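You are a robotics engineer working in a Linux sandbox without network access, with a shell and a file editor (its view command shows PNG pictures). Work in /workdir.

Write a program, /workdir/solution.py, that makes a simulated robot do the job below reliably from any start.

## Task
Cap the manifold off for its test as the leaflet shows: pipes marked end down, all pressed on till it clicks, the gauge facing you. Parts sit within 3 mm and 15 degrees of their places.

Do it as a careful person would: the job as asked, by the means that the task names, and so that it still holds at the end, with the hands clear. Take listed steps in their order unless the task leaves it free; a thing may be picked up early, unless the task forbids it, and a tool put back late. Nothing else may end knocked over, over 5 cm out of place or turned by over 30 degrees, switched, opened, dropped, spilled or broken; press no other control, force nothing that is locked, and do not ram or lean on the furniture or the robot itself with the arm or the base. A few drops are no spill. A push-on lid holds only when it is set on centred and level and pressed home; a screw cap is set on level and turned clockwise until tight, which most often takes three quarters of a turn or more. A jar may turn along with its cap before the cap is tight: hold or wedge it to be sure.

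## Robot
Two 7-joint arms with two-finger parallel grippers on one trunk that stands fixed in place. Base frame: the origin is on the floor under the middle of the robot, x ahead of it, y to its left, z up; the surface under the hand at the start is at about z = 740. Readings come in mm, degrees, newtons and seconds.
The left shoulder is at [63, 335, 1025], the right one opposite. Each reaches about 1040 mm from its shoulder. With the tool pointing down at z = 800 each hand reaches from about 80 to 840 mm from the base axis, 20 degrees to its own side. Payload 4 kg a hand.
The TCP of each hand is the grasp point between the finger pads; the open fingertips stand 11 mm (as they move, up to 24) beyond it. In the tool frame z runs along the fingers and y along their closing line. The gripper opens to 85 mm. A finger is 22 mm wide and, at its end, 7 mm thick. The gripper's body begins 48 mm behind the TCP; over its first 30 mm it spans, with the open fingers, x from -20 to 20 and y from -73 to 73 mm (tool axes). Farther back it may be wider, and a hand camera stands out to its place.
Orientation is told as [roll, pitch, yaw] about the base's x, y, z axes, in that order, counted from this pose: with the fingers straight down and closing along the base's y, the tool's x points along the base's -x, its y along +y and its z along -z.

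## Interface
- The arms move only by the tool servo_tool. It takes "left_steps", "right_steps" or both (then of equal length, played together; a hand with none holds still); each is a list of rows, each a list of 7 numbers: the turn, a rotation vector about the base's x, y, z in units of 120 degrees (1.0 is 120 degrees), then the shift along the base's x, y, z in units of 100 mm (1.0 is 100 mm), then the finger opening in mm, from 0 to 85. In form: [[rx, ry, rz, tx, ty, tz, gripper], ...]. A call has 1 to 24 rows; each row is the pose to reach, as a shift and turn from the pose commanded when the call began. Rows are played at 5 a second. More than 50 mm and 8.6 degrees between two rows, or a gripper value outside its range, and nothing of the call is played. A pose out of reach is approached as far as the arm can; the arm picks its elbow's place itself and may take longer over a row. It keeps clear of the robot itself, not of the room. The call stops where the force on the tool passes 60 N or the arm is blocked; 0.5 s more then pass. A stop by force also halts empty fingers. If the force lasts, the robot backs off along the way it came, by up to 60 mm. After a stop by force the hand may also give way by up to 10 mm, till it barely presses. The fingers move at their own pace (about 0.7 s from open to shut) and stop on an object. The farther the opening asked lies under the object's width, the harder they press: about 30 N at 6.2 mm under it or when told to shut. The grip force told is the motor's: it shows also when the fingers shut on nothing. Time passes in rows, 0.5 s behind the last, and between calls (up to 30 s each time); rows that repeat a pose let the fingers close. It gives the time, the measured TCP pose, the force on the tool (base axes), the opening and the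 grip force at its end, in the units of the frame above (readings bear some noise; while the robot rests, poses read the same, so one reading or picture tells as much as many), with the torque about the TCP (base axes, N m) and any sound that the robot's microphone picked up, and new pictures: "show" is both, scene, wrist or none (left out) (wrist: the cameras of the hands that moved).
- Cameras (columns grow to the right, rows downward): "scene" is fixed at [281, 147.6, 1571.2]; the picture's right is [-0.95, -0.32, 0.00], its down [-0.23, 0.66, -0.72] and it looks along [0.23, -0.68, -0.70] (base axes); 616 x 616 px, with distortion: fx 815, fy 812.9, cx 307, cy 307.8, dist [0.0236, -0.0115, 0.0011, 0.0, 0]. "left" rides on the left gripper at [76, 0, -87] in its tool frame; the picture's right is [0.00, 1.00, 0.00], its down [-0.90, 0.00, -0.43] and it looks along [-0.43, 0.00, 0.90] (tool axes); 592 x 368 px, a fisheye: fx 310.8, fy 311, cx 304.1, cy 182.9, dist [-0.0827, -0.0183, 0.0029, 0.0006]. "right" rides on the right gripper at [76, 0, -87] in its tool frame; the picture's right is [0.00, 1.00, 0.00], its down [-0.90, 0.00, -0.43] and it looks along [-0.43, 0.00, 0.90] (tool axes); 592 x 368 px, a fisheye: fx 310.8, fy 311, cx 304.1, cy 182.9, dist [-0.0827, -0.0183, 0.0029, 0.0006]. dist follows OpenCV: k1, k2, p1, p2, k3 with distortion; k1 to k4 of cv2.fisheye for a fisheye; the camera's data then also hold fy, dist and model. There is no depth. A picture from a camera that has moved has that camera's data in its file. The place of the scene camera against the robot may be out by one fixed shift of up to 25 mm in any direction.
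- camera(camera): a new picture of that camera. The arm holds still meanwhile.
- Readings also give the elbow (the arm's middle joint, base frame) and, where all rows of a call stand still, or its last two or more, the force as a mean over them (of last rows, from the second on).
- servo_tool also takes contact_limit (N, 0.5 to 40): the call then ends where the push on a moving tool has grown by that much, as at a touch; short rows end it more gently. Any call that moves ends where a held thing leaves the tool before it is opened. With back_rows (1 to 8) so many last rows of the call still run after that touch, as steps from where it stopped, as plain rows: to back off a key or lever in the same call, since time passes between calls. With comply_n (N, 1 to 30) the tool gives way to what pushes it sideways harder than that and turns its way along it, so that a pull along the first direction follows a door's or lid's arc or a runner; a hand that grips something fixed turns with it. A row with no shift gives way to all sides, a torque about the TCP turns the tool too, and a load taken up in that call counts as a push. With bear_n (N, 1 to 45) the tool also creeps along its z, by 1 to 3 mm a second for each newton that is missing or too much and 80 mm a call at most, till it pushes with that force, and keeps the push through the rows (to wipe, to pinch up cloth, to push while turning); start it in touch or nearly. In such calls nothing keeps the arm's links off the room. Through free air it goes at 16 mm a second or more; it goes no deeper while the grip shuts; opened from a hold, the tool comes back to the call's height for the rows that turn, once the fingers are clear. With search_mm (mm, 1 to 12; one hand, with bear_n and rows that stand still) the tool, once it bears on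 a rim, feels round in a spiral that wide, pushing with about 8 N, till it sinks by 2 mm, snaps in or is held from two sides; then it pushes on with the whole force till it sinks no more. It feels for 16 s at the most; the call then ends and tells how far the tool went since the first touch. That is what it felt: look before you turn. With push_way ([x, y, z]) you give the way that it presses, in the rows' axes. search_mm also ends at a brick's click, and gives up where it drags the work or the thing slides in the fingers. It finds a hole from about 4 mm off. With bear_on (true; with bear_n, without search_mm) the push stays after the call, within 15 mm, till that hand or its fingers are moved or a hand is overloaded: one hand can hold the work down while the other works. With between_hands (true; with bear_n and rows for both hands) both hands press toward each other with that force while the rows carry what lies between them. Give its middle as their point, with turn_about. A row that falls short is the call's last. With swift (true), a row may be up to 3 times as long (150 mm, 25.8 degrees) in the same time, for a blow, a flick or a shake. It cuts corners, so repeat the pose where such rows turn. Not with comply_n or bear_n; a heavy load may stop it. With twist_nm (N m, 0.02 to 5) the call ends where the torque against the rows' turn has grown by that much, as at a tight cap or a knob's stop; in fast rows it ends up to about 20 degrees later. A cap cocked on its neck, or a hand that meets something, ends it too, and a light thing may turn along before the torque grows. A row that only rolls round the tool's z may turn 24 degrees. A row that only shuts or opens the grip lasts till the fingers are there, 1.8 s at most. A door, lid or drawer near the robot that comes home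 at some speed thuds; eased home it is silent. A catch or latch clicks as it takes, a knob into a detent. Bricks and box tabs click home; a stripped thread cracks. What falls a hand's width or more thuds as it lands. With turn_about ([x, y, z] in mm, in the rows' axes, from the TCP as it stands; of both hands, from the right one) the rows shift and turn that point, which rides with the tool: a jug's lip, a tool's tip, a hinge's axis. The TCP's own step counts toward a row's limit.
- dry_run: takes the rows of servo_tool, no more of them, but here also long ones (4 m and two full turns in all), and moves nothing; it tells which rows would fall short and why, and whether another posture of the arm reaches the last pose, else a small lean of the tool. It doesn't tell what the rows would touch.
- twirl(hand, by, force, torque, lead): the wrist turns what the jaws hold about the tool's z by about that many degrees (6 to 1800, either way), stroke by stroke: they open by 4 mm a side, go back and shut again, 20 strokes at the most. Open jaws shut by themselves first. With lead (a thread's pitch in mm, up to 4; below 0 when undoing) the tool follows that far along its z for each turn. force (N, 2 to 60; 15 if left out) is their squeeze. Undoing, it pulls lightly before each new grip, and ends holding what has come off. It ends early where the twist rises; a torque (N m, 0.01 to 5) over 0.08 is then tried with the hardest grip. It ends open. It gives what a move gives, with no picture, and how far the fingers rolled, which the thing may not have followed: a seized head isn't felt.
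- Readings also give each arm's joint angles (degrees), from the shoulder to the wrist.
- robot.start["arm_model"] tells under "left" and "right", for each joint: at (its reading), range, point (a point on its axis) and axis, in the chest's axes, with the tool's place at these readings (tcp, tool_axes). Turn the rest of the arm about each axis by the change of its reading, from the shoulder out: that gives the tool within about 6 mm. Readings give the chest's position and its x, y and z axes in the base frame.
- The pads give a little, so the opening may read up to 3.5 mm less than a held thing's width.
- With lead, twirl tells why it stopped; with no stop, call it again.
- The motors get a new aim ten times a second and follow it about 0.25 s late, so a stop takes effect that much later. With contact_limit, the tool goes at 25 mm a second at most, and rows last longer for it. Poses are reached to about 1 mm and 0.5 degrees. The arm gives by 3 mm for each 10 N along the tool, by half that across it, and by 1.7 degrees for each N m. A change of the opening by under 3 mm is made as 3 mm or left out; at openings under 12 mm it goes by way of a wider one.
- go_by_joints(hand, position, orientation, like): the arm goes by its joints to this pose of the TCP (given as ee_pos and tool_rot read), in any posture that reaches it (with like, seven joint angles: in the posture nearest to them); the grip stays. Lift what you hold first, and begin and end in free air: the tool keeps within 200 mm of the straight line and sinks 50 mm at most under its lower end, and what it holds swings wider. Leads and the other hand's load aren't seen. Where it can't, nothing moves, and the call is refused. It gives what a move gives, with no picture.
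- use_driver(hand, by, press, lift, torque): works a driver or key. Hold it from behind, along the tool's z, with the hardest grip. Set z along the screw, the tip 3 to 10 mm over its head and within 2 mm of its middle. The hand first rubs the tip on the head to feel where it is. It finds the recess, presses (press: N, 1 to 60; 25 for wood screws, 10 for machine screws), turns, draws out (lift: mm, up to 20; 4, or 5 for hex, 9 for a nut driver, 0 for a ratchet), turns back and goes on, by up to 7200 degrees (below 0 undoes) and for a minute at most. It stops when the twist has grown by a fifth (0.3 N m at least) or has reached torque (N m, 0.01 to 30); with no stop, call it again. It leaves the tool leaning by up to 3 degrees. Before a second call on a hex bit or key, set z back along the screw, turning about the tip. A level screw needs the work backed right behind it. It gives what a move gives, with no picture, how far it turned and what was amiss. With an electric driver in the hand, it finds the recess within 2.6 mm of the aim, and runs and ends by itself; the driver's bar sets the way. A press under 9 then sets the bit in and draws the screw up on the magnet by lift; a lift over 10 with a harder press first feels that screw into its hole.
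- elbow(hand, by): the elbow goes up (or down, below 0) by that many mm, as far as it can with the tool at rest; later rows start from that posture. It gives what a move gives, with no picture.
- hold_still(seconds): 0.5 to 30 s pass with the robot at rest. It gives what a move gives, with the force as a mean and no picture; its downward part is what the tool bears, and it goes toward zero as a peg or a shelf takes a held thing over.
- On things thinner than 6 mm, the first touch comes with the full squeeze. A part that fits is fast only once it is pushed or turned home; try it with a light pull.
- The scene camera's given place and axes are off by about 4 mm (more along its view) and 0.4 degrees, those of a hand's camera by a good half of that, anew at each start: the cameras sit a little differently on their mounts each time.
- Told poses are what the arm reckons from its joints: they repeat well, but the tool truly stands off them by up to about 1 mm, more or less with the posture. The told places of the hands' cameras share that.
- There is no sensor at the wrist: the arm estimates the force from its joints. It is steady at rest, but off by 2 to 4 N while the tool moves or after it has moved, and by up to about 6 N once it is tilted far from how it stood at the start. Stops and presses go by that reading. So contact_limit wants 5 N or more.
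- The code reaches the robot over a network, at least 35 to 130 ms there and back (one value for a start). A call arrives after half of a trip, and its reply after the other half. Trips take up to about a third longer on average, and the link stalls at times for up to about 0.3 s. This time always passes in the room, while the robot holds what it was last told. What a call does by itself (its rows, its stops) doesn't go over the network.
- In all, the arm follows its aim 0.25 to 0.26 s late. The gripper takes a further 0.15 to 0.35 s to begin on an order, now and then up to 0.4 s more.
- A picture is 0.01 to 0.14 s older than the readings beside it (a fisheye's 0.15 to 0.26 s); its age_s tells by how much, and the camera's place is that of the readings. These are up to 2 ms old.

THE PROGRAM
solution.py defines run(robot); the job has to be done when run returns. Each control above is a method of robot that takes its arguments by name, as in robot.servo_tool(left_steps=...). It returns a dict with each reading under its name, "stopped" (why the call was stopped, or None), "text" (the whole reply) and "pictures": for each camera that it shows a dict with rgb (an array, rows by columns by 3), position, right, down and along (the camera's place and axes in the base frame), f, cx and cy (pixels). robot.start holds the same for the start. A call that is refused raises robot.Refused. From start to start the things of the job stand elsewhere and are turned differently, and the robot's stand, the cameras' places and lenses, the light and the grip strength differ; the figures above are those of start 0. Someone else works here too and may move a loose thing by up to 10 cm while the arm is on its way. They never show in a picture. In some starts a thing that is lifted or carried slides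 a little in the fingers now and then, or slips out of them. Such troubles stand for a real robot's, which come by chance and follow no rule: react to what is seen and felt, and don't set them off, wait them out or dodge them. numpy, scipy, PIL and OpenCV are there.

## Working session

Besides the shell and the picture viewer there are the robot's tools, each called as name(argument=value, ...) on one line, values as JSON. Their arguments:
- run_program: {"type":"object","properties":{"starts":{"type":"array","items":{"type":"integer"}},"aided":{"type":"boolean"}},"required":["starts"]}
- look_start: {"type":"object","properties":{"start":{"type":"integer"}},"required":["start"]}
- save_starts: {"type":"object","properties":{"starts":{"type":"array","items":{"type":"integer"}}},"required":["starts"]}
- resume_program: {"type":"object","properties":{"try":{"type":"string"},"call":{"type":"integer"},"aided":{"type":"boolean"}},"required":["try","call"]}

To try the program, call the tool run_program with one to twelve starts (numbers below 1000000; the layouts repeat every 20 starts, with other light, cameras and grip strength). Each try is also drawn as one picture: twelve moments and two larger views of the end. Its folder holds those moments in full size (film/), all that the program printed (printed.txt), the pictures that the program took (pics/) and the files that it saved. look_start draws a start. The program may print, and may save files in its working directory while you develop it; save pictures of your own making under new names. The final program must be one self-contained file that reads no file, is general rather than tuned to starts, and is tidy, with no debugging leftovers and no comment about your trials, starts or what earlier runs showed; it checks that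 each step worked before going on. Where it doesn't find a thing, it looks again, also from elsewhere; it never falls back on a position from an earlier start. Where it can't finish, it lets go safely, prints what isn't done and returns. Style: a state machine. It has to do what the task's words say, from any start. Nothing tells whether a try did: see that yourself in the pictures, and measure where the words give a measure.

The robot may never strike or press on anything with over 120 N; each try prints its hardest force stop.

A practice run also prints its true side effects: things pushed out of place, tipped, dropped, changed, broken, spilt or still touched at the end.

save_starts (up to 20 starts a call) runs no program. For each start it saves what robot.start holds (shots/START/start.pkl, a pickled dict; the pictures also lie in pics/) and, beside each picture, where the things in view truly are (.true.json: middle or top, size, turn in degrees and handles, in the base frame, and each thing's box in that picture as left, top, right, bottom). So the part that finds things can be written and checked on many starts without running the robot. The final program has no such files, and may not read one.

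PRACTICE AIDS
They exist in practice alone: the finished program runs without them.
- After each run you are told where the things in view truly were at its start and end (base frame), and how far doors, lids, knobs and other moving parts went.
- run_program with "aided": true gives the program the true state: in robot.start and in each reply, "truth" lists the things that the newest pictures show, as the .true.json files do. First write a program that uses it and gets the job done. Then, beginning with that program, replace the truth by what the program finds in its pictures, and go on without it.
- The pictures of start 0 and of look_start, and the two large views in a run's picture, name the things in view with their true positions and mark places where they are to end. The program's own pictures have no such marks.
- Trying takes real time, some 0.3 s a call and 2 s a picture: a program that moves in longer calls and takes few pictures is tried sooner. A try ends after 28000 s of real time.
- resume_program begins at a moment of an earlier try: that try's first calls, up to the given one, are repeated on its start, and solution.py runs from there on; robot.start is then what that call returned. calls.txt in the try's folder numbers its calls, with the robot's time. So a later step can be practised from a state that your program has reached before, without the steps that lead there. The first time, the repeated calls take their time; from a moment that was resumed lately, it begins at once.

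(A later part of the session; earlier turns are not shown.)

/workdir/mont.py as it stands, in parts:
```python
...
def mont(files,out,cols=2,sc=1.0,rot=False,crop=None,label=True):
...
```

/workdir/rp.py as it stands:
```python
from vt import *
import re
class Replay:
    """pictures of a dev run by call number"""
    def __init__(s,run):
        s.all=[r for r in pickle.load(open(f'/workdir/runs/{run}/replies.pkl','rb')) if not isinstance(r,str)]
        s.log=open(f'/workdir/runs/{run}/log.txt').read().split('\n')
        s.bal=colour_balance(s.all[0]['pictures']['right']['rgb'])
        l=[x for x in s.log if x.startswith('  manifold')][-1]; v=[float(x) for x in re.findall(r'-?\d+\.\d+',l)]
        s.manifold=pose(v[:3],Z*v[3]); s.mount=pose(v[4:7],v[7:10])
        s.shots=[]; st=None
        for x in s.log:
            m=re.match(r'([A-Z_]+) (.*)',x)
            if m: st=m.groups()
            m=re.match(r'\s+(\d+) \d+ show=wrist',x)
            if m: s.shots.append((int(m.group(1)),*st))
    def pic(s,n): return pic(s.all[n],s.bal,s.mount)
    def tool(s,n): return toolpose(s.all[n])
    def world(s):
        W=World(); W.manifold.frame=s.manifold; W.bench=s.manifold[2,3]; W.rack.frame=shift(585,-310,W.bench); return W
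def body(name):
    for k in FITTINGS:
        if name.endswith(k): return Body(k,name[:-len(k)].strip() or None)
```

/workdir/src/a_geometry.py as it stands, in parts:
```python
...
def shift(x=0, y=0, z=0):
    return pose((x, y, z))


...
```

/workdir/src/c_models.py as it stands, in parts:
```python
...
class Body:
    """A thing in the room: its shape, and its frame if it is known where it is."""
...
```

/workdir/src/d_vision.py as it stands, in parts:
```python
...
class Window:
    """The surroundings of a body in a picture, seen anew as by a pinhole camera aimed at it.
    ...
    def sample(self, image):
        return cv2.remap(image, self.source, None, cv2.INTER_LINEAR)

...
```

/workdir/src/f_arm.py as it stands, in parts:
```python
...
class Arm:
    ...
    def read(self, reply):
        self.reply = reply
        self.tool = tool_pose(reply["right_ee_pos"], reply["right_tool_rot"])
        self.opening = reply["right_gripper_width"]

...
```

run_program(starts=[0,2,4,5,7,9,10,12,13,16], aided=true)

```text
start 0: the program ran to its end; ended at 627 s after 312 calls; force stops 0; side effects: none; picture: runs/015_start0/film.png
truly, at the start (base frame, mm): white pipe liner middle [507.0, -334.0, 757.0], turned 90.0 degrees; white pipe liner middle [559.0, -334.0, 757.0], turned 90.0 degrees; white pipe liner middle [611.0, -334.0, 757.0], turned 90.0 degrees; white pipe liner middle [663.0, -334.0, 757.0], turned 90.0 degrees; red valve handle middle [381.0, -640.0, 750.0], turned -107.0 degrees; red pipe tail middle [559.0, -286.0, 789.0], turned 90.0 degrees; push-fit stop end middle [436.0, -474.0, 754.0], turned 123.0 degrees; yellow valve handle middle [451.0, -535.0, 750.0], turned -93.0 degrees; yellow pipe tail middle [663.0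, -286.0, 789.0], turned 90.0 degrees; push-fit stop end middle [478.0, -399.0, 754.0], turned 81.0 degrees; green valve handle middle [424.0, -687.0, 750.0], turned -98.0 degrees; green pipe tail middle [507.0, -286.0, 789.0], turned 90.0 degrees; push-fit stop end middle [510.0, -508.0, 754.0], turned 100.0 degrees; blue valve handle middle [449.0, -633.0, 750.0], turned -77.0 degrees; blue pipe tail middle [611.0, -286.0, 789.0], turned 90.0 degrees; push-fit stop end middle [511.0, -568.0, 754.0], turned 72.0 degrees
truly, at the end (base frame, mm): white pipe liner middle [633.0, -653.0, 871.0], turned 91.0 degrees; white pipe liner middle [633.0, -598.0, 871.0], turned 90.0 degrees; white pipe liner middle [633.0, -488.0, 871.0], turned 90.0 degrees; red valve handle middle [583.0, -488.0, 812.0], turned -90.0 degrees; red pipe tail middle [633.0, -488.0, 839.0], turned 90.0 degrees; push-fit stop end middle [633.0, -543.0, 874.0], turned 121.0 degrees; yellow valve handle middle [583.0, -543.0, 812.0], turned -90.0 degrees; yellow pipe tail middle [633.0, -543.0, 839.0], turned 90.0 degrees; push-fit stop end middle [633.0, -488.0, 873.0], turned 82.0 degrees; green valve handle middle [583.0, -598.0, 812.0], turned -90.0 degrees; green pipe tail middle [633.0, -598.0, 839.0], turned 90.0 degrees; push-fit stop end middle [633.0, -598.0, 873.0], turned 99.0 degrees; blue valve handle middle [583.0, -653.0, 812.0], turned -90.0 degrees; blue pipe tail middle [633.0, -653.0, 839.0], turned 90.0 degrees; push-fit stop end middle [633.0, -653.0, 873.0], turned 72.0 degrees; pressure gauge middle [583.0, -432.0, 838.0], turned -90.0 degrees
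The manifold is capped off.

start 2: the program ran to its end; ended at 567 s after 141 calls; force stops 0; side effects: none; picture: runs/015_start2/film.png
truly, at the start (base frame, mm): white pipe liner middle [507.0, -334.0, 757.0], turned 90.0 degrees; white pipe liner middle [559.0, -334.0, 757.0], turned 90.0 degrees; white pipe liner middle [611.0, -334.0, 757.0], turned 90.0 degrees; white pipe liner middle [663.0, -334.0, 757.0], turned 90.0 degrees; red valve handle middle [426.0, -643.0, 750.0], turned -73.0 degrees; red pipe tail middle [559.0, -286.0, 789.0], turned 90.0 degrees; push-fit stop end middle [418.0, -473.0, 754.0], turned 124.0 degrees; yellow valve handle middle [508.0, -543.0, 750.0], turned -95.0 degrees; yellow pipe tail middle [663.0, -286.0, 789.0], turned 90.0 degrees; push-fit stop end middle [501.0, -398.0, 754.0], turned 122.0 degrees; green valve handle middle [482.0, -810.0, 750.0], turned -87.0 degrees; green pipe tail middle [507.0, -286.0, 789.0], turned 90.0 degrees; push-fit stop end middle [473.0, -480.0, 754.0], turned 87.0 degrees; blue valve handle middle [395.0, -542.0, 750.0], turned -53.0 degrees; blue pipe tail middle [611.0, -286.0, 789.0], turned 90.0 degrees; push-fit stop end middle [516.0, -478.0, 754.0], turned 96.0 degrees
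truly, at the end (base frame, mm): white pipe liner middle [507.0, -334.0, 757.0], turned 90.0 degrees; white pipe liner middle [559.0, -334.0, 757.0], turned 90.0 degrees; white pipe liner middle [611.0, -334.0, 757.0], turned 90.0 degrees; white pipe liner middle [663.0, -334.0, 757.0], turned 90.0 degrees; red valve handle middle [583.0, -488.0, 812.0], turned -90.0 degrees; red pipe tail middle [559.0, -286.0, 789.0], turned 90.0 degrees; push-fit stop end middle [418.0, -473.0, 754.0], turned 124.0 degrees; yellow valve handle middle [583.0, -543.0, 812.0], turned -90.0 degrees; yellow pipe tail middle [663.0, -286.0, 789.0], turned 90.0 degrees; push-fit stop end middle [501.0, -398.0, 754.0], turned 122.0 degrees; green valve handle middle [583.0, -598.0, 812.0], turned -90.0 degrees; green pipe tail middle [507.0, -286.0, 789.0], turned 90.0 degrees; push-fit stop end middle [473.0, -480.0, 754.0], turned 87.0 degrees; blue valve handle middle [583.0, -653.0, 812.0], turned -89.0 degrees; blue pipe tail middle [617.0, -571.0, 779.0], turned -76.0 degrees; push-fit stop end middle [516.0, -478.0, 754.0], turned 96.0 degrees
carry: The part has left the fingers. 
carry: The part has left the fingers. 
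Not done: blue pipe, green pipe, yellow pipe, red pipe, liner, liner, liner, liner, stop end, stop end, stop end, stop end, gauge

start 4: the program ran to its end; ended at 651 s after 317 calls; force stops 0; side effects: none; picture: runs/015_start4/film.png
truly, at the start (base frame, mm): white pipe liner middle [507.0, -334.0, 757.0], turned 90.0 degrees; white pipe liner middle [559.0, -334.0, 757.0], turned 90.0 degrees; white pipe liner middle [611.0, -334.0, 757.0], turned 90.0 degrees; white pipe liner middle [663.0, -334.0, 757.0], turned 90.0 degrees; red valve handle middle [491.0, -720.0, 750.0], turned -97.0 degrees; red pipe tail middle [559.0, -286.0, 789.0], turned 90.0 degrees; push-fit stop end middle [417.0, -483.0, 754.0], turned 67.0 degrees; yellow valve handle middle [440.0, -618.0, 750.0], turned -118.0 degrees; yellow pipe tail middle [663.0, -286.0, 789.0], turned 90.0 degrees; push-fit stop end middle [414.0, -540.0, 754.0], turned 79.0 degrees; green valve handle middle [581.0, -837.0, 750.0], turned -56.0 degrees; green pipe tail middle [507.0, -286.0, 789.0], turned 90.0 degrees; push-fit stop end middle [507.0, -430.0, 754.0], turned 102.0 degrees; blue valve handle middle [474.0, -532.0, 750.0], turned -50.0 degrees; blue pipe tail middle [611.0, -286.0, 789.0], turned 90.0 degrees; push-fit stop end middle [483.0, -479.0, 754.0], turned 87.0 degrees
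truly, at the end (base frame, mm): white pipe liner middle [633.0, -543.0, 871.0], turned 90.0 degrees; white pipe liner middle [633.0, -653.0, 871.0], turned 93.0 degrees; white pipe liner middle [633.0, -598.0, 871.0], turned 90.0 degrees; white pipe liner middle [633.0, -488.0, 871.0], turned 89.0 degrees; red valve handle middle [583.0, -488.0, 812.0], turned -90.0 degrees; red pipe tail middle [633.0, -488.0, 839.0], turned 90.0 degrees; push-fit stop end middle [633.0, -487.0, 874.0], turned 65.0 degrees; yellow valve handle middle [583.0, -543.0, 812.0], turned -90.0 degrees; yellow pipe tail middle [633.0, -543.0, 839.0], turned 91.0 degrees; push-fit stop end middle [633.0, -542.0, 874.0], turned 80.0 degrees; green valve handle middle [583.0, -598.0, 812.0], turned -90.0 degrees; green pipe tail middle [633.0, -598.0, 839.0], turned 89.0 degrees; push-fit stop end middle [633.0, -598.0, 873.0], turned 102.0 degrees; blue valve handle middle [583.0, -653.0, 812.0], turned -89.0 degrees; blue pipe tail middle [633.0, -653.0, 839.0], turned 90.0 degrees; push-fit stop end middle [633.0, -653.0, 873.0], turned 88.0 degrees
The manifold is capped off.

start 5: the program ran to its end; ended at 1009 s after 423 calls; force stops 0; side effects: none; picture: runs/015_start5/film.png
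truly, at the start (base frame, mm): white pipe liner middle [507.0, -334.0, 757.0], turned 90.0 degrees; white pipe liner middle [559.0, -334.0, 757.0], turned 90.0 degrees; white pipe liner middle [611.0, -334.0, 757.0], turned 90.0 degrees; white pipe liner middle [663.0, -334.0, 757.0], turned 90.0 degrees; red valve handle middle [377.0, -608.0, 750.0], turned -115.0 degrees; red pipe tail middle [559.0, -286.0, 789.0], turned 90.0 degrees; push-fit stop end middle [427.0, -490.0, 754.0], turned 67.0 degrees; yellow valve handle middle [465.0, -608.0, 750.0], turned -97.0 degrees; yellow pipe tail middle [663.0, -286.0, 789.0], turned 90.0 degrees; push-fit stop end middle [503.0, -398.0, 754.0], turned 88.0 degrees; green valve handle middle [600.0, -830.0, 750.0], turned -113.0 degrees; green pipe tail middle [507.0, -286.0, 789.0], turned 90.0 degrees; push-fit stop end middle [494.0, -475.0, 754.0], turned 93.0 degrees; blue valve handle middle [486.0, -660.0, 750.0], turned -42.0 degrees; blue pipe tail middle [611.0, -286.0, 789.0], turned 90.0 degrees; push-fit stop end middle [465.0, -551.0, 754.0], turned 97.0 degrees
truly, at the end (base frame, mm): white pipe liner middle [633.0, -543.0, 871.0], turned 85.0 degrees; white pipe liner middle [633.0, -653.0, 871.0], turned 90.0 degrees; red valve handle middle [583.0, -488.0, 812.0], turned -90.0 degrees; red pipe tail middle [633.0, -488.0, 839.0], turned 90.0 degrees; push-fit stop end middle [633.0, -543.0, 873.0], turned 65.0 degrees; yellow valve handle middle [583.0, -543.0, 812.0], turned -90.0 degrees; yellow pipe tail middle [633.0, -543.0, 839.0], turned 90.0 degrees; push-fit stop end middle [634.0, -488.0, 874.0], turned 90.0 degrees; green valve handle middle [583.0, -598.0, 812.0], turned -90.0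 degrees; green pipe tail middle [633.0, -598.0, 839.0], turned 90.0 degrees; push-fit stop end middle [633.0, -653.0, 874.0], turned 93.0 degrees; blue valve handle middle [583.0, -653.0, 812.0], turned -90.0 degrees; blue pipe tail middle [633.0, -653.0, 839.0], turned 90.0 degrees; push-fit stop end middle [633.0, -598.0, 873.0], turned 95.0 degrees; pressure gauge middle [619.0, -434.0, 788.0], turned -91.0 degrees; orange gas can middle [730.0, 95.0, 795.0], turned -95.0 degrees
right: The arm has met something, or has not got where it was sent. the pose was not reached
Not done: gauge

start 7: the program ran to its end; ended at 659 s after 323 calls; force stops 0; side effects: none; picture: runs/015_start7/film.png
truly, at the start (base frame, mm): white pipe liner middle [507.0, -334.0, 757.0], turned 90.0 degrees; white pipe liner middle [559.0, -334.0, 757.0], turned 90.0 degrees; white pipe liner middle [611.0, -334.0, 757.0], turned 90.0 degrees; white pipe liner middle [663.0, -334.0, 757.0], turned 90.0 degrees; red valve handle middle [419.0, -703.0, 750.0], turned -136.0 degrees; red pipe tail middle [559.0, -286.0, 789.0], turned 90.0 degrees; push-fit stop end middle [487.0, -406.0, 754.0], turned 127.0 degrees; yellow valve handle middle [435.0, -559.0, 750.0], turned -71.0 degrees; yellow pipe tail middle [663.0, -286.0, 789.0], turned 90.0 degrees; push-fit stop end middle [435.0, -471.0, 754.0], turned 85.0 degrees; green valve handle middle [571.0, -829.0, 750.0], turned -107.0 degrees; green pipe tail middle [507.0, -286.0, 789.0], turned 90.0 degrees; push-fit stop end middle [491.0, -509.0, 754.0], turned 70.0 degrees; blue valve handle middle [492.0, -646.0, 750.0], turned -72.0 degrees; blue pipe tail middle [611.0, -286.0, 789.0], turned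 90.0 degrees; push-fit stop end middle [493.0, -563.0, 754.0], turned 72.0 degrees
truly, at the end (base frame, mm): white pipe liner middle [633.0, -543.0, 871.0], turned 88.0 degrees; white pipe liner middle [633.0, -653.0, 871.0], turned 90.0 degrees; red valve handle middle [583.0, -488.0, 812.0], turned -90.0 degrees; red pipe tail middle [633.0, -488.0, 839.0], turned 91.0 degrees; push-fit stop end middle [633.0, -488.0, 874.0], turned 126.0 degrees; yellow valve handle middle [583.0, -543.0, 812.0], turned -90.0 degrees; yellow pipe tail middle [633.0, -543.0, 839.0], turned 90.0 degrees; push-fit stop end middle [633.0, -543.0, 874.0], turned 89.0 degrees; green valve handle middle [583.0, -598.0, 812.0], turned 90.0 degrees; green pipe tail middle [633.0, -598.0, 839.0], turned 90.0 degrees; push-fit stop end middle [634.0, -598.0, 874.0], turned 69.0 degrees; blue valve handle middle [583.0, -653.0, 812.0], turned -90.0 degrees; blue pipe tail middle [633.0, -653.0, 839.0], turned 90.0 degrees; push-fit stop end middle [633.0, -653.0, 874.0], turned 71.0 degrees; pressure gauge middle [583.0, -432.0, 838.0], turned -90.0 degrees; brown abrasive block middle [495.0, 55.0, 755.0], turned -90.0 degrees
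The manifold is capped off.

start 9: the program ran to its end; ended at 609 s after 305 calls; force stops 0; side effects: none; picture: runs/015_start9/film.png
truly, at the start (base frame, mm): white pipe liner middle [507.0, -334.0, 757.0], turned 90.0 degrees; white pipe liner middle [559.0, -334.0, 757.0], turned 90.0 degrees; white pipe liner middle [611.0, -334.0, 757.0], turned 90.0 degrees; white pipe liner middle [663.0, -334.0, 757.0], turned 90.0 degrees; red valve handle middle [464.0, -713.0, 750.0], turned -129.0 degrees; red pipe tail middle [559.0, -286.0, 789.0], turned 90.0 degrees; push-fit stop end middle [514.0, -394.0, 754.0], turned 108.0 degrees; yellow valve handle middle [505.0, -617.0, 750.0], turned -111.0 degrees; yellow pipe tail middle [663.0, -286.0, 789.0], turned 90.0 degrees; push-fit stop end middle [468.0, -424.0, 754.0], turned 90.0 degrees; green valve handle middle [424.0, -649.0, 750.0], turned -118.0 degrees; green pipe tail middle [507.0, -286.0, 789.0], turned 90.0 degrees; push-fit stop end middle [472.0, -496.0, 754.0], turned 83.0 degrees; blue valve handle middle [498.0, -661.0, 750.0], turned -84.0 degrees; blue pipe tail middle [611.0, -286.0, 789.0], turned 90.0 degrees; push-fit stop end middle [477.0, -549.0, 754.0], turned 116.0 degrees
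truly, at the end (base frame, mm): white pipe liner middle [634.0, -543.0, 871.0], turned 91.0 degrees; white pipe liner middle [633.0, -598.0, 871.0], turned 93.0 degrees; white pipe liner middle [633.0, -653.0, 871.0], turned 91.0 degrees; white pipe liner middle [633.0, -488.0, 871.0], turned 90.0 degrees; red valve handle middle [583.0, -488.0, 812.0], turned -90.0 degrees; red pipe tail middle [633.0, -488.0, 839.0], turned 90.0 degrees; push-fit stop end middle [633.0, -543.0, 874.0], turned 109.0 degrees; yellow valve handle middle [583.0, -543.0, 812.0], turned -90.0 degrees; yellow pipe tail middle [633.0, -543.0, 839.0], turned 90.0 degrees; push-fit stop end middle [633.0, -488.0, 874.0], turned 90.0 degrees; green valve handle middle [583.0, -598.0, 812.0], turned -90.0 degrees; green pipe tail middle [633.0, -598.0, 839.0], turned 91.0 degrees; push-fit stop end middle [633.0, -598.0, 873.0], turned 85.0 degrees; blue valve handle middle [583.0, -653.0, 812.0], turned -90.0 degrees; blue pipe tail middle [633.0, -653.0, 839.0], turned 90.0 degrees; push-fit stop end middle [634.0, -653.0, 874.0], turned 117.0 degrees
The manifold is capped off.

start 10: the program ran to its end; ended at 634 s after 312 calls; force stops 0; side effects: none; picture: runs/015_start10/film.png
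truly, at the start (base frame, mm): white pipe liner middle [507.0, -334.0, 757.0], turned 90.0 degrees; white pipe liner middle [559.0, -334.0, 757.0], turned 90.0 degrees; white pipe liner middle [611.0, -334.0, 757.0], turned 90.0 degrees; white pipe liner middle [663.0, -334.0, 757.0], turned 70.0 degrees; red valve handle middle [429.0, -688.0, 750.0], turned -92.0 degrees; red pipe tail middle [559.0, -286.0, 789.0], turned 90.0 degrees; push-fit stop end middle [434.0, -421.0, 754.0], turned 91.0 degrees; yellow valve handle middle [489.0, -607.0, 750.0], turned -91.0 degrees; yellow pipe tail middle [663.0, -286.0, 789.0], turned 90.0 degrees; push-fit stop end middle [509.0, -431.0, 754.0], turned 84.0 degrees; green valve handle middle [496.0, -695.0, 750.0], turned -97.0 degrees; green pipe tail middle [507.0, -286.0, 789.0], turned 90.0 degrees; push-fit stop end middle [439.0, -484.0, 754.0], turned 84.0 degrees; blue valve handle middle [488.0, -646.0, 750.0], turned -105.0 degrees; blue pipe tail middle [611.0, -286.0, 789.0], turned 90.0 degrees; push-fit stop end middle [493.0, -563.0, 754.0], turned 104.0 degrees
truly, at the end (base frame, mm): white pipe liner middle [633.0, -543.0, 871.0], turned 90.0 degrees; white pipe liner middle [634.0, -653.0, 871.0], turned 88.0 degrees; white pipe liner middle [633.0, -598.0, 871.0], turned 90.0 degrees; white pipe liner middle [633.0, -488.0, 871.0], turned 67.0 degrees; red valve handle middle [583.0, -488.0, 812.0], turned -90.0 degrees; red pipe tail middle [633.0, -488.0, 839.0], turned 90.0 degrees; push-fit stop end middle [633.0, -487.0, 874.0], turned 91.0 degrees; yellow valve handle middle [583.0, -543.0, 812.0], turned -90.0 degrees; yellow pipe tail middle [633.0, -543.0, 839.0], turned 90.0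 degrees; push-fit stop end middle [633.0, -598.0, 873.0], turned 87.0 degrees; green valve handle middle [583.0, -598.0, 812.0], turned -90.0 degrees; green pipe tail middle [633.0, -598.0, 839.0], turned 90.0 degrees; push-fit stop end middle [633.0, -543.0, 874.0], turned 88.0 degrees; blue valve handle middle [583.0, -653.0, 812.0], turned -90.0 degrees; blue pipe tail middle [633.0, -653.0, 839.0], turned 90.0 degrees; push-fit stop end middle [633.0, -653.0, 873.0], turned 105.0 degrees
The manifold is capped off.

start 12: the program ran to its end; ended at 666 s after 310 calls; force stops 0; side effects: none; picture: runs/015_start12/film.png
truly, at the start (base frame, mm): white pipe liner middle [507.0, -334.0, 757.0], turned 90.0 degrees; white pipe liner middle [559.0, -334.0, 757.0], turned 93.0 degrees; white pipe liner middle [611.0, -334.0, 757.0], turned 90.0 degrees; white pipe liner middle [663.0, -334.0, 757.0], turned 90.0 degrees; red valve handle middle [407.0, -647.0, 750.0], turned -109.0 degrees; red pipe tail middle [559.0, -286.0, 789.0], turned 90.0 degrees; push-fit stop end middle [429.0, -502.0, 754.0], turned 59.0 degrees; yellow valve handle middle [453.0, -603.0, 750.0], turned -94.0 degrees; yellow pipe tail middle [663.0, -286.0, 789.0], turned 90.0 degrees; push-fit stop end middle [515.0, -399.0, 754.0], turned 100.0 degrees; green valve handle middle [475.0, -803.0, 750.0], turned -65.0 degrees; green pipe tail middle [507.0, -286.0, 789.0], turned 90.0 degrees; push-fit stop end middle [505.0, -471.0, 754.0], turned 110.0 degrees; blue valve handle middle [425.0, -562.0, 750.0], turned -78.0 degrees; blue pipe tail middle [611.0, -286.0, 789.0], turned 90.0 degrees; push-fit stop end middle [507.0, -546.0, 754.0], turned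 65.0 degrees
truly, at the end (base frame, mm): white pipe liner middle [633.0, -543.0, 871.0], turned 91.0 degrees; white pipe liner middle [633.0, -597.0, 871.0], turned 90.0 degrees; red valve handle middle [583.0, -488.0, 812.0], turned -90.0 degrees; red pipe tail middle [633.0, -488.0, 839.0], turned 90.0 degrees; push-fit stop end middle [633.0, -543.0, 874.0], turned 60.0 degrees; yellow valve handle middle [583.0, -543.0, 812.0], turned -90.0 degrees; yellow pipe tail middle [633.0, -543.0, 839.0], turned 90.0 degrees; push-fit stop end middle [633.0, -488.0, 873.0], turned 99.0 degrees; green valve handle middle [583.0, -598.0, 812.0], turned -90.0 degrees; green pipe tail middle [633.0, -598.0, 839.0], turned 90.0 degrees; push-fit stop end middle [633.0, -598.0, 873.0], turned 113.0 degrees; blue valve handle middle [583.0, -653.0, 812.0], turned -90.0 degrees; blue pipe tail middle [633.0, -653.0, 839.0], turned 91.0 degrees; push-fit stop end middle [634.0, -653.0, 874.0], turned 64.0 degrees; pressure gauge middle [583.0, -432.0, 838.0], turned -88.0 degrees; manifold leaflet middle [854.0, -537.0, 873.0], turned -84.0 degrees
The manifold is capped off.

start 13: the program ran to its end; ended at 637 s after 315 calls; force stops 0; side effects: none; picture: runs/015_start13/film.png
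truly, at the start (base frame, mm): white pipe liner middle [507.0, -334.0, 757.0], turned 90.0 degrees; white pipe liner middle [559.0, -335.0, 757.0], turned 78.0 degrees; white pipe liner middle [611.0, -334.0, 757.0], turned 90.0 degrees; white pipe liner middle [663.0, -334.0, 757.0], turned 90.0 degrees; red valve handle middle [426.0, -695.0, 750.0], turned -96.0 degrees; red pipe tail middle [559.0, -286.0, 789.0], turned 90.0 degrees; push-fit stop end middle [463.0, -369.0, 754.0], turned 115.0 degrees; yellow valve handle middle [504.0, -612.0, 750.0], turned -133.0 degrees; yellow pipe tail middle [663.0, -286.0, 789.0], turned 90.0 degrees; push-fit stop end middle [422.0, -532.0, 754.0], turned 68.0 degrees; green valve handle middle [410.0, -658.0, 750.0], turned -82.0 degrees; green pipe tail middle [507.0, -286.0, 789.0], turned 90.0 degrees; push-fit stop end middle [490.0, -480.0, 754.0], turned 115.0 degrees; blue valve handle middle [406.0, -578.0, 750.0], turned -99.0 degrees; blue pipe tail middle [611.0, -286.0, 789.0], turned 90.0 degrees; push-fit stop end middle [474.0, -559.0, 754.0], turned 104.0 degrees
truly, at the end (base frame, mm): white pipe liner middle [633.0, -543.0, 871.0], turned 89.0 degrees; red valve handle middle [583.0, -488.0, 812.0], turned -90.0 degrees; red pipe tail middle [633.0, -488.0, 839.0], turned 90.0 degrees; push-fit stop end middle [633.0, -488.0, 874.0], turned 116.0 degrees; yellow valve handle middle [583.0, -543.0, 812.0], turned -90.0 degrees; yellow pipe tail middle [633.0, -543.0, 839.0], turned 90.0 degrees; push-fit stop end middle [633.0, -543.0, 874.0], turned 65.0 degrees; green valve handle middle [583.0, -598.0, 812.0], turned -90.0 degrees; green pipe tail middle [633.0, -598.0, 839.0], turned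 90.0 degrees; push-fit stop end middle [633.0, -598.0, 873.0], turned 116.0 degrees; blue valve handle middle [583.0, -653.0, 812.0], turned -90.0 degrees; blue pipe tail middle [633.0, -653.0, 839.0], turned 90.0 degrees; push-fit stop end middle [633.0, -653.0, 874.0], turned 104.0 degrees; pressure gauge middle [583.0, -432.0, 838.0], turned -89.0 degrees; brown abrasive block middle [495.0, 55.0, 755.0], turned -90.0 degrees; red tape spool middle [570.0, 45.0, 754.0], turned -86.0 degrees
The manifold is capped off.

start 16: the program ran to its end; ended at 669 s after 332 calls; force stops 0; side effects: none; picture: runs/015_start16/film.png
truly, at the start (base frame, mm): white pipe liner middle [507.0, -334.0, 757.0], turned 90.0 degrees; white pipe liner middle [559.0, -334.0, 757.0], turned 90.0 degrees; white pipe liner middle [611.0, -334.0, 757.0], turned 90.0 degrees; white pipe liner middle [663.0, -334.0, 757.0], turned 90.0 degrees; red valve handle middle [441.0, -715.0, 750.0], turned -105.0 degrees; red pipe tail middle [559.0, -286.0, 789.0], turned 90.0 degrees; push-fit stop end middle [495.0, -384.0, 754.0], turned 82.0 degrees; yellow valve handle middle [480.0, -578.0, 750.0], turned -114.0 degrees; yellow pipe tail middle [663.0, -286.0, 789.0], turned 90.0 degrees; push-fit stop end middle [421.0, -556.0, 754.0], turned 85.0 degrees; green valve handle middle [564.0, -833.0, 750.0], turned -113.0 degrees; green pipe tail middle [507.0, -286.0, 789.0], turned 90.0 degrees; push-fit stop end middle [436.0, -493.0, 754.0], turned 61.0 degrees; blue valve handle middle [505.0, -731.0, 750.0], turned -61.0 degrees; blue pipe tail middle [611.0, -286.0, 789.0], turned 90.0 degrees; push-fit stop end middle [494.0, -529.0, 754.0],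 turned 93.0 degrees
truly, at the end (base frame, mm): white pipe liner middle [633.0, -543.0, 871.0], turned 91.0 degrees; red valve handle middle [583.0, -488.0, 812.0], turned -90.0 degrees; red pipe tail middle [633.0, -488.0, 839.0], turned 90.0 degrees; push-fit stop end middle [633.0, -488.0, 874.0], turned 84.0 degrees; yellow valve handle middle [583.0, -543.0, 812.0], turned -90.0 degrees; yellow pipe tail middle [633.0, -543.0, 839.0], turned 90.0 degrees; push-fit stop end middle [633.0, -543.0, 874.0], turned 87.0 degrees; green valve handle middle [583.0, -598.0, 812.0], turned -90.0 degrees; green pipe tail middle [633.0, -598.0, 839.0], turned 90.0 degrees; push-fit stop end middle [633.0, -598.0, 874.0], turned 61.0 degrees; blue valve handle middle [583.0, -653.0, 812.0], turned -90.0 degrees; blue pipe tail middle [633.0, -653.0, 839.0], turned 90.0 degrees; push-fit stop end middle [633.0, -653.0, 874.0], turned 91.0 degrees; pressure gauge middle [583.0, -432.0, 838.0], turned -89.0 degrees; brown abrasive block middle [495.0, 55.0, 755.0], turned -90.0 degrees; manifold leaflet middle [840.0, -526.0, 873.0], turned -82.0 degrees
The manifold is capped off.
```

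```bash
cd /workdir; cat > states.py <<'E'
import re,sys,glob
AB=dict(FIND_MANIFOLD='F',CALIBRATE='Cal',SURVEY='Sv',LOCATE='l',GRASP='g',CARRY='c',INSERT='i',PRESS='p',SEARCH='SEARCH',RIGHT='RIGHT',PUT_DOWN='PUT',BACK_OFF='BACK',GIVE_UP='GIVEUP',FINISH='end')
for d in sorted(glob.glob(f'runs/{sys.argv[1]}_start*'),key=lambda d:int(d.split('start')[1])):
    seq=[];cur=None;n=0
    txt=open(d+'/log.txt').read()
    for l in txt.split('\n'):
        m=re.match(r'\s+(\d+) \d+',l)
        if m: n=int(m.group(1))
        m=re.match(r'([A-Z_]+) (.*)',l)
        if m and m.group(1) in AB:
            if cur is None or cur[0]!=m.group(2) or cur[1][-1]=='p' and m.group(1)=='LOCATE' and m.group(2) in('liner','stop end'): cur=[m.group(2),[],n]; seq.append(cur)
            cur[1].append(AB[m.group(1)])
    odd=[f"[{nm}@{n}: {' '.join(s)}]" for nm,s,n in seq if nm and s!=list('lgcip')]
    print(d[5:],'parts',sum(1 for x in seq if x[0]),'searches',txt.count('search_mm'),'pops',txt.count('pop'),'TRACEBACK' if 'Traceback' in txt else '',' '.join(odd))
E
python3 states.py 015
```

```text
015_start0 parts 17 searches 3 pops 0  
015_start2 parts 5 searches 0 pops 0  [red handle@61: l g c BACK SEARCH l g c i p] [blue pipe@91: l g c BACK SEARCH l g RIGHT l g RIGHT l g RIGHT l g RIGHT l g RIGHT l g RIGHT l g RIGHT GIVEUP end]
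015_start4 parts 17 searches 3 pops 2  [yellow handle@49: l l g c i p]
015_start5 parts 17 searches 4 pops 2  [green handle@32: l g RIGHT BACK l g RIGHT l g RIGHT l g RIGHT PUT l g c i p] [yellow handle@81: l l g c i p] [gauge@327: l g c i p l l SEARCH l SEARCH l SEARCH l SEARCH l SEARCH l g RIGHT GIVEUP end]
015_start7 parts 17 searches 5 pops 0  [green handle@31: l g RIGHT PUT l g c i p]
015_start9 parts 17 searches 3 pops 0  
015_start10 parts 17 searches 4 pops 0  [green handle@28: l g l l g c i p]
015_start12 parts 17 searches 7 pops 1  [yellow handle@48: l l g c i p]
015_start13 parts 17 searches 1 pops 0  [blue handle@13: l g l SEARCH l g c i p]
015_start16 parts 17 searches 2 pops 0  [green handle@28: l g RIGHT l g RIGHT PUT l g c i p]
```

```bash
cd /workdir; cp -r src /tmp/src_015; cat > seg.sh <<'E'
#!/bin/bash
# seg.sh run from to : log lines between call numbers
awk -v a=$2 -v b=$3 '{ if ($1 ~ /^[0-9]+$/) n=$1; if (n>=a && n<=b) print }' runs/$1/log.txt | sed 's/^ *//; s/stopped in row \([0-9]*\) (right hand)/STOP\1/; s/, /,/g; s/the force on the tool changed by as muc/touch/; s/\.0\b//g' | cut -c1-${4:-170}
E
chmod +x seg.sh; ./seg.sh 015_start5 327 352; echo; ./seg.sh 015_start2 61 70;  ./seg.sh 015_start2 91 108
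```

```text
327 4  [633.2,-488,936.5] [-0.1,-0.1,0.1] F [0,-1,-2] w 0 t 665.8  
clicks 12 12
LOCATE gauge
328 13 show=wrist [627.8,-770.9,871] [0,-0.1,0.1] F [0,-0,1] w 65.5 t 670.1  
agree examine [1,0.8,0] [575,-767.7,788]
at [575,-767.7,788] lean 0 hd -2 q 0.8
GRASP gauge
329 7 show=wrist [575.8,-767.4,859.7] [-0.2,0.1,-1.8] F [0,-0,2] w 65.5 t 672.7  
agree grasp [0.99,0.98,0] [574.7,-767.7,788]
330 4  [575.5,-767.6,853.3] [-0.2,0.1,-0.8] F [-0,-0,1] w 65.5 t 674.1  
331 4  [575.1,-768,854.3] [0.1,-0.1,-1.1] F [0,-0,0] w 65.5 t 675.5  
332 4  [574,-767.4,853.1] [0.1,-0.1,-1.1] F [0,0,1] w 65.5 t 676.8  
333 13 contact_limit=8 [574.4,-767.5,803.5] [0.1,0,-1.1] F [2,0,1] w 65.5 t 680  
334 2  [574.8,-767.3,803.9] [-0.1,0.3,-1.1] F [2,-0,1] w 49.1 t 682  
in hand [-0,0,15.9]
true    [-6.3,0.4,14.9]
CARRY gauge
335 19  [580.7,-528.4,905.6] [-0.1,0.2,-0.3] F [0,-2,-2] w 49.1 t 686.4  
336 10 show=wrist [583.4,-431.7,895.6] [-0.1,0.3,0.2] F [-1,-2,0] w 49.1 t 689  
in hand [-0,0,15.1]
true    [-6.7,0.7,15.6]
INSERT gauge
337 5  [583.5,-432,878.2] [-0.1,0.3,0.2] F [-1,-1,0] w 49.1 t 690.6  
338 6 contact_limit=9 [583.3,-432,875.7] [-0.1,0.3,0.2] F [-2,-1,1] w 49.1 t 691.9 STOP4: touch 
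339 5 bear_n=9 search_mm=4 [583.2,-430.6,875.5] [-0.3,0.2,-0.3] F [-3,-2,7] w 48.9 t 709  the right tool went since the first touch: [0,1.4,-0.1]
340 4  [584.1,-429.6,875.6] [-0.4,0.2,-0.3] F [-1,-2,2] w 48.9 t 710.4  
341 4  [582.8,-431.3,876.1] [0.3,-0.2,0.1] F [1,0,-2] w 48.9 t 711.7  
342 4  [583.3,-432.7,878.6] [-0.1,0.1,0.1] F [1,0,-1] w 48.9 t 713  
343 6 contact_limit=9 [583,-432.8,875.5] [-0.1,0.1,0.1] F [-0,-0,0] w 48.9 t 714.3 STOP3: touch 
344 5 bear_n=9 search_mm=7 [593.8,-435,841.8] [0.9,-4.4,-0.3] F [0,-2,2] w 48.9 t 731.6 STOP5: it sank and bears again,or is held fro the right tool went since the first 
345 2  [593.8,-435,841.8] [0.9,-4.4,-0.3] F [0,-2,1] w 61.6 t 732.9  
346 4  [589.8,-436.1,900.1] [0.8,-4.5,-0.3] F [0,-0,-1] w 61.6 t 734.3  
PRESS gauge
347 2  [589.9,-435.9,899.9] [0.9,-4.5,-0.3] F [0,-0,-1] w 0 t 736  
348 4  [583.3,-432.6,899.8] [0,-0.3,0.2] F [0,-0,0] w 0 t 737.4  
349 2 contact_limit=8 [583.5,-432.5,894.8] [0,-0.3,0.2] F [0,-0,0] w 0 t 738.3  
clicks 12 13
LOCATE gauge
350 7 show=wrist [647.6,-435,917.2] [0.1,-0.1,0.1] F [-0,0,1] w 84.8 t 740.3  
351 8 show=wrist [552.5,-434.5,909.7] [0.1,-0.1,0] F [0,-0,-0] w 84.8 t 742.5  
352 17 show=wrist [595.9,-477.9,917] [0.1,0,89.8] F [0,1,1] w 84.8 t 746.5  

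61 4  [582.4,-542.7,874.2] [0.1,0.1,0] F [1,-1,-0] w 0 t 132.2  
clicks 3 3
LOCATE red handle
62 9 show=wrist [476.9,-642.9,833.4] [0.1,0.1,0] F [1,-1,-0] w 30.1 t 135.1  
agree examine [1,0.98,0] [425.1,-643.6,750.2]
at [425.1,-643.6,750.2] lean 0 hd 17 q 0.97
GRASP red handle
63 8 show=wrist [424.4,-644,794.9] [0.2,0.3,17] F [1,-0,2] w 30.1 t 137.4  
agree grasp [1,0.93,0] [424.9,-643.4,750.2]
64 4  [424.4,-643.2,789.3] [0.1,0.2,16.5] F [0,-1,1] w 30.1 t 138.9  
65 6 contact_limit=8 [424.5,-643.9,766.8] [0.2,0.2,16.5] F [0,1,4] w 30.1 t 140.7  
66 2  [424.5,-643.9,766.9] [0.2,0.2,16.5] F [1,1,3] w 14 t 142.3  
in hand [-0.6,-0,16.7]
true    [-1.8,0.4,16.9]
CARRY red handle
67 19  [471.4,-597.1,839] [-0.1,0.1,11.9] F [-2,0,2] w 0 t 144.6 STOP9: the held thing left the tool; the comma 
BACK_OFF red handle
68 2  [471,-597.6,864.3] [0,0,12] F [1,-1,-0] w 0 t 145.6  
SEARCH red handle
69 8 show=wrist [449.2,-544,933.5] [0,-0.1,0.1] F [-0,0,2] w 85.1 t 148.9  
at [451.8,-616.8,750.2] lean 0 hd 15 q False
LOCATE red handle
70 9 show=wrist [503.8,-615.9,833.2] [-0.1,-0.1,0.1] F [-1,0,2] w 85.1 t 151.4  
91 4  [583.3,-486.8,875.1] [0,-0.1,0.1] F [0,-0,2] w 0 t 196.3  
clicks 4 4
LOCATE blue pipe
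92 11 show=wrist [662.7,-285.6,873.2] [0,-0.1,0.1] F [-0,-1,1] w 30.8 t 199.6  
agree examine [1,0.85,0] [611.3,-286.2,788.7]
at [611.3,-286.2,788.7] lean 0 hd 0 q 0.85
GRASP blue pipe
93 7 show=wrist [611.5,-285.7,866.5] [0,-0.1,0.1] F [0,-1,2] w 30.8 t 201.8  
agree grasp [1,0.89,0] [611.1,-285.9,788.7]
94 4  [611.4,-285.7,860.3] [0,-0.1,0.1] F [-1,-1,3] w 30.8 t 203.3  
95 13 contact_limit=8 [611.3,-286.2,812.5] [0,-0.1,0.1] F [0,-1,2] w 30.8 t 206.5  
96 2  [612,-285.5,812.6] [0,-0.1,0.1] F [0,-1,2] w 15.1 t 208.1  
in hand [0.9,0,23.9]
true    [1,0.5,23.6]
CARRY blue pipe
97 19  [626.8,-526.7,912] [0.1,-0.1,0.2] F [0,-1,1] w 15.1 t 212.6  
98 12 show=wrist [633,-629,912.1] [0.1,-0.1,0.2] F [-0,-2,2] w 0 t 214.3 STOP7: the held thing left the tool; the comma 
BACK_OFF blue pipe
99 2  [633.3,-629.1,937.4] [0,-0.1,0.1] F [0,-2,-0] w 0 t 215.3  
SEARCH blue pipe
100 7 show=wrist [598.4,-684.3,933.2] [0,-0.1,0.1] F [2,1,2] w 85.1 t 218.4  
101 9 show=wrist [598.5,-544.1,932.9] [0,-0.1,0.1] F [-0,-2,1] w 85.1 t 220.9  
102 11 show=wrist [448.4,-684,933.5] [0,-0.1,0.1] F [3,1,0] w 85.1 t 223.8  
103 19  [540.6,-683.8,933.3] [0.3,-0.3,141.1] F [0,1,3] w 85.1 t 228.4  
104 9 show=wrist [566.2,-683.8,933.2] [0.1,-0.1,179.9] F [-2,-0,1] w 85.1 t 230.8  
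105 9 show=wrist [565.2,-544.3,932.9] [0.1,-0.1,179.9] F [-0,-1,1] w 85.1 t 233.3  
at [610.1,-571.8,751.7] lean 90 hd 71 q False
LOCATE blue pipe
106 19  [641,-565.7,866.6] [0.1,-0.1,39.1] F [-1,-1,0] w 85.1 t 237.9  
107 9 show=wrist [660.9,-572.1,847.6] [0.2,0,0.1] F [-2,-0,1] w 85.1 t 240.3  
108 8 show=wrist [566.3,-571.7,850.4] [0.2,0,0.1] F [2,-0,1] w 85.1 t 242.6  
```

```bash
cd /workdir; ./seg.sh 015_start2 109 113 | grep -v "^[0-9]"; ./seg.sh 015_start5 36 66 150| grep -v "show=wrist\|agree"; cat > t15.py <<'E'
from rp import *
R=Replay('015_start2'); ims=[]
for n in (107,108,109,110):
    p=R.pic(n); b=Body('pipe','blue',shift(617,-571,779)); w=Window(p,b,b.frame,[],0.4,margin=45)
    ims.append(np.clip(w.sample(p.rgb)*1.4,0,255).astype(np.uint8)[:,:,::-1])
mont(ims,'v/a.png',4,label=False)
E
python3 t15.py
```

```text
agree examine [0.7,0.92,0] [617.6,-571.1,778.3]
at [617.6,-571.1,778.3] lean 130 hd 56.7 q 0.92
GRASP blue pipe
RIGHT blue pipe
cpu 39
LOCATE blue pipe
36 13  [622.5,-782.7,849.2] [-1,1.3,9.2] F [-0,-1,-0] w 52.8 t 89.4  right hand out of reach,approached as far as the arm can: row 2 (row 2: joint 4 a
37 13  [619.1,-785.6,842.8] [-1.1,2.4,15.2] F [1,0,-1] w 52.8 t 90.8  right hand out of reach,approached as far as the arm can: row 2 (row 2: joint 4 
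38 12  [614.7,-792.7,832.3] [-1.5,4.9,26.5] F [4,2,1] w 53.3 t 93  right hand out of reach,approached as far as the arm can: row 3 (row 3: joint 4 at 
BACK_OFF green handle
39 2  [612.9,-791.3,854.9] [-1.8,4.9,26.3] F [-0,-1,-1] w 52.8 t 94.3  
LOCATE green handle
at [599.2,-829.3,750] lean 0 hd -23.5 q 0.94
GRASP green handle
RIGHT green handle
cpu 2.6
LOCATE green handle
at [599.1,-829.6,750] lean 0 hd -23.5 q 0.92
GRASP green handle
RIGHT green handle
cpu 2.5
LOCATE green handle
at [599.2,-829.6,750] lean 0 hd -23.7 q 0.92
GRASP green handle
RIGHT green handle
46 dry every row is in reach
47 7  [588.1,-821.4,870.2] [-0.2,-0.4,-27.2] F [0,-1,0] w 26 t 121.5  right hand out of reach,approached as far as the arm can: row 5 (row 5: joint 4 
48 9  [592.1,-826.1,789.3] [0.2,-0.1,-23.5] F [1,-0,-0] w 26 t 123.9  
49 5 contact_limit=8 [591.8,-825.5,771.6] [0.2,0,-23.5] F [0,-2,-1] w 26 t 125.4  
50 2  [591.7,-825.9,772.1] [0.2,-0.1,-23.5] F [-0,-2,-1] w 14 t 127  
in hand [-8.3,0,22.1]
true    [-9.2,-0.5,22.1]
PUT_DOWN green handle
51 dry every row is in reach
52 1  [592.1,-827.1,787.1] [0.2,-0.1,-23.5] F [0,-1,-0] w 14 t 128  
53 19  [458.2,-674.2,828.4] [0.1,-0.3,-1.5] F [2,-1,0] w 14 t 132.6  
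54 4  [448.2,-664.2,787.1] [0.1,-0.1,0] F [-1,1,1] w 14 t 134  
55 4  [448.3,-664.2,784.8] [0.1,-0.1,0] F [-1,0,1] w 14 t 135.3  
56 4  [449,-663.4,783.7] [0.1,-0.1,0] F [-1,0,1] w 14 t 136.7  
57 4  [448.5,-664.3,783.8] [0.1,-0.1,0] F [-1,0,1] w 14 t 138  
58 4 contact_limit=6 [448.9,-664.2,772.3] [-0.3,0.1,0] F [-1,0,2] w 14 t 139.3  
59 2  [448.9,-664.5,771.2] [-0.3,0.1,0] F [-1,0,1] w 26 t 140.7  
60 2  [448.6,-664.2,796.7] [-0.3,0.1,0] F [0,-0,-1] w 26 t 141.6  
LOCATE green handle
at [457.1,-664.8,750] lean 0 hd 0 q 0.88
GRASP green handle
65 dry every row is in reach
66 19  [466.8,-665.5,810.2] [-0.3,0.3,39.2] F [1,-1,0] w 29.9 t 159.9  
```

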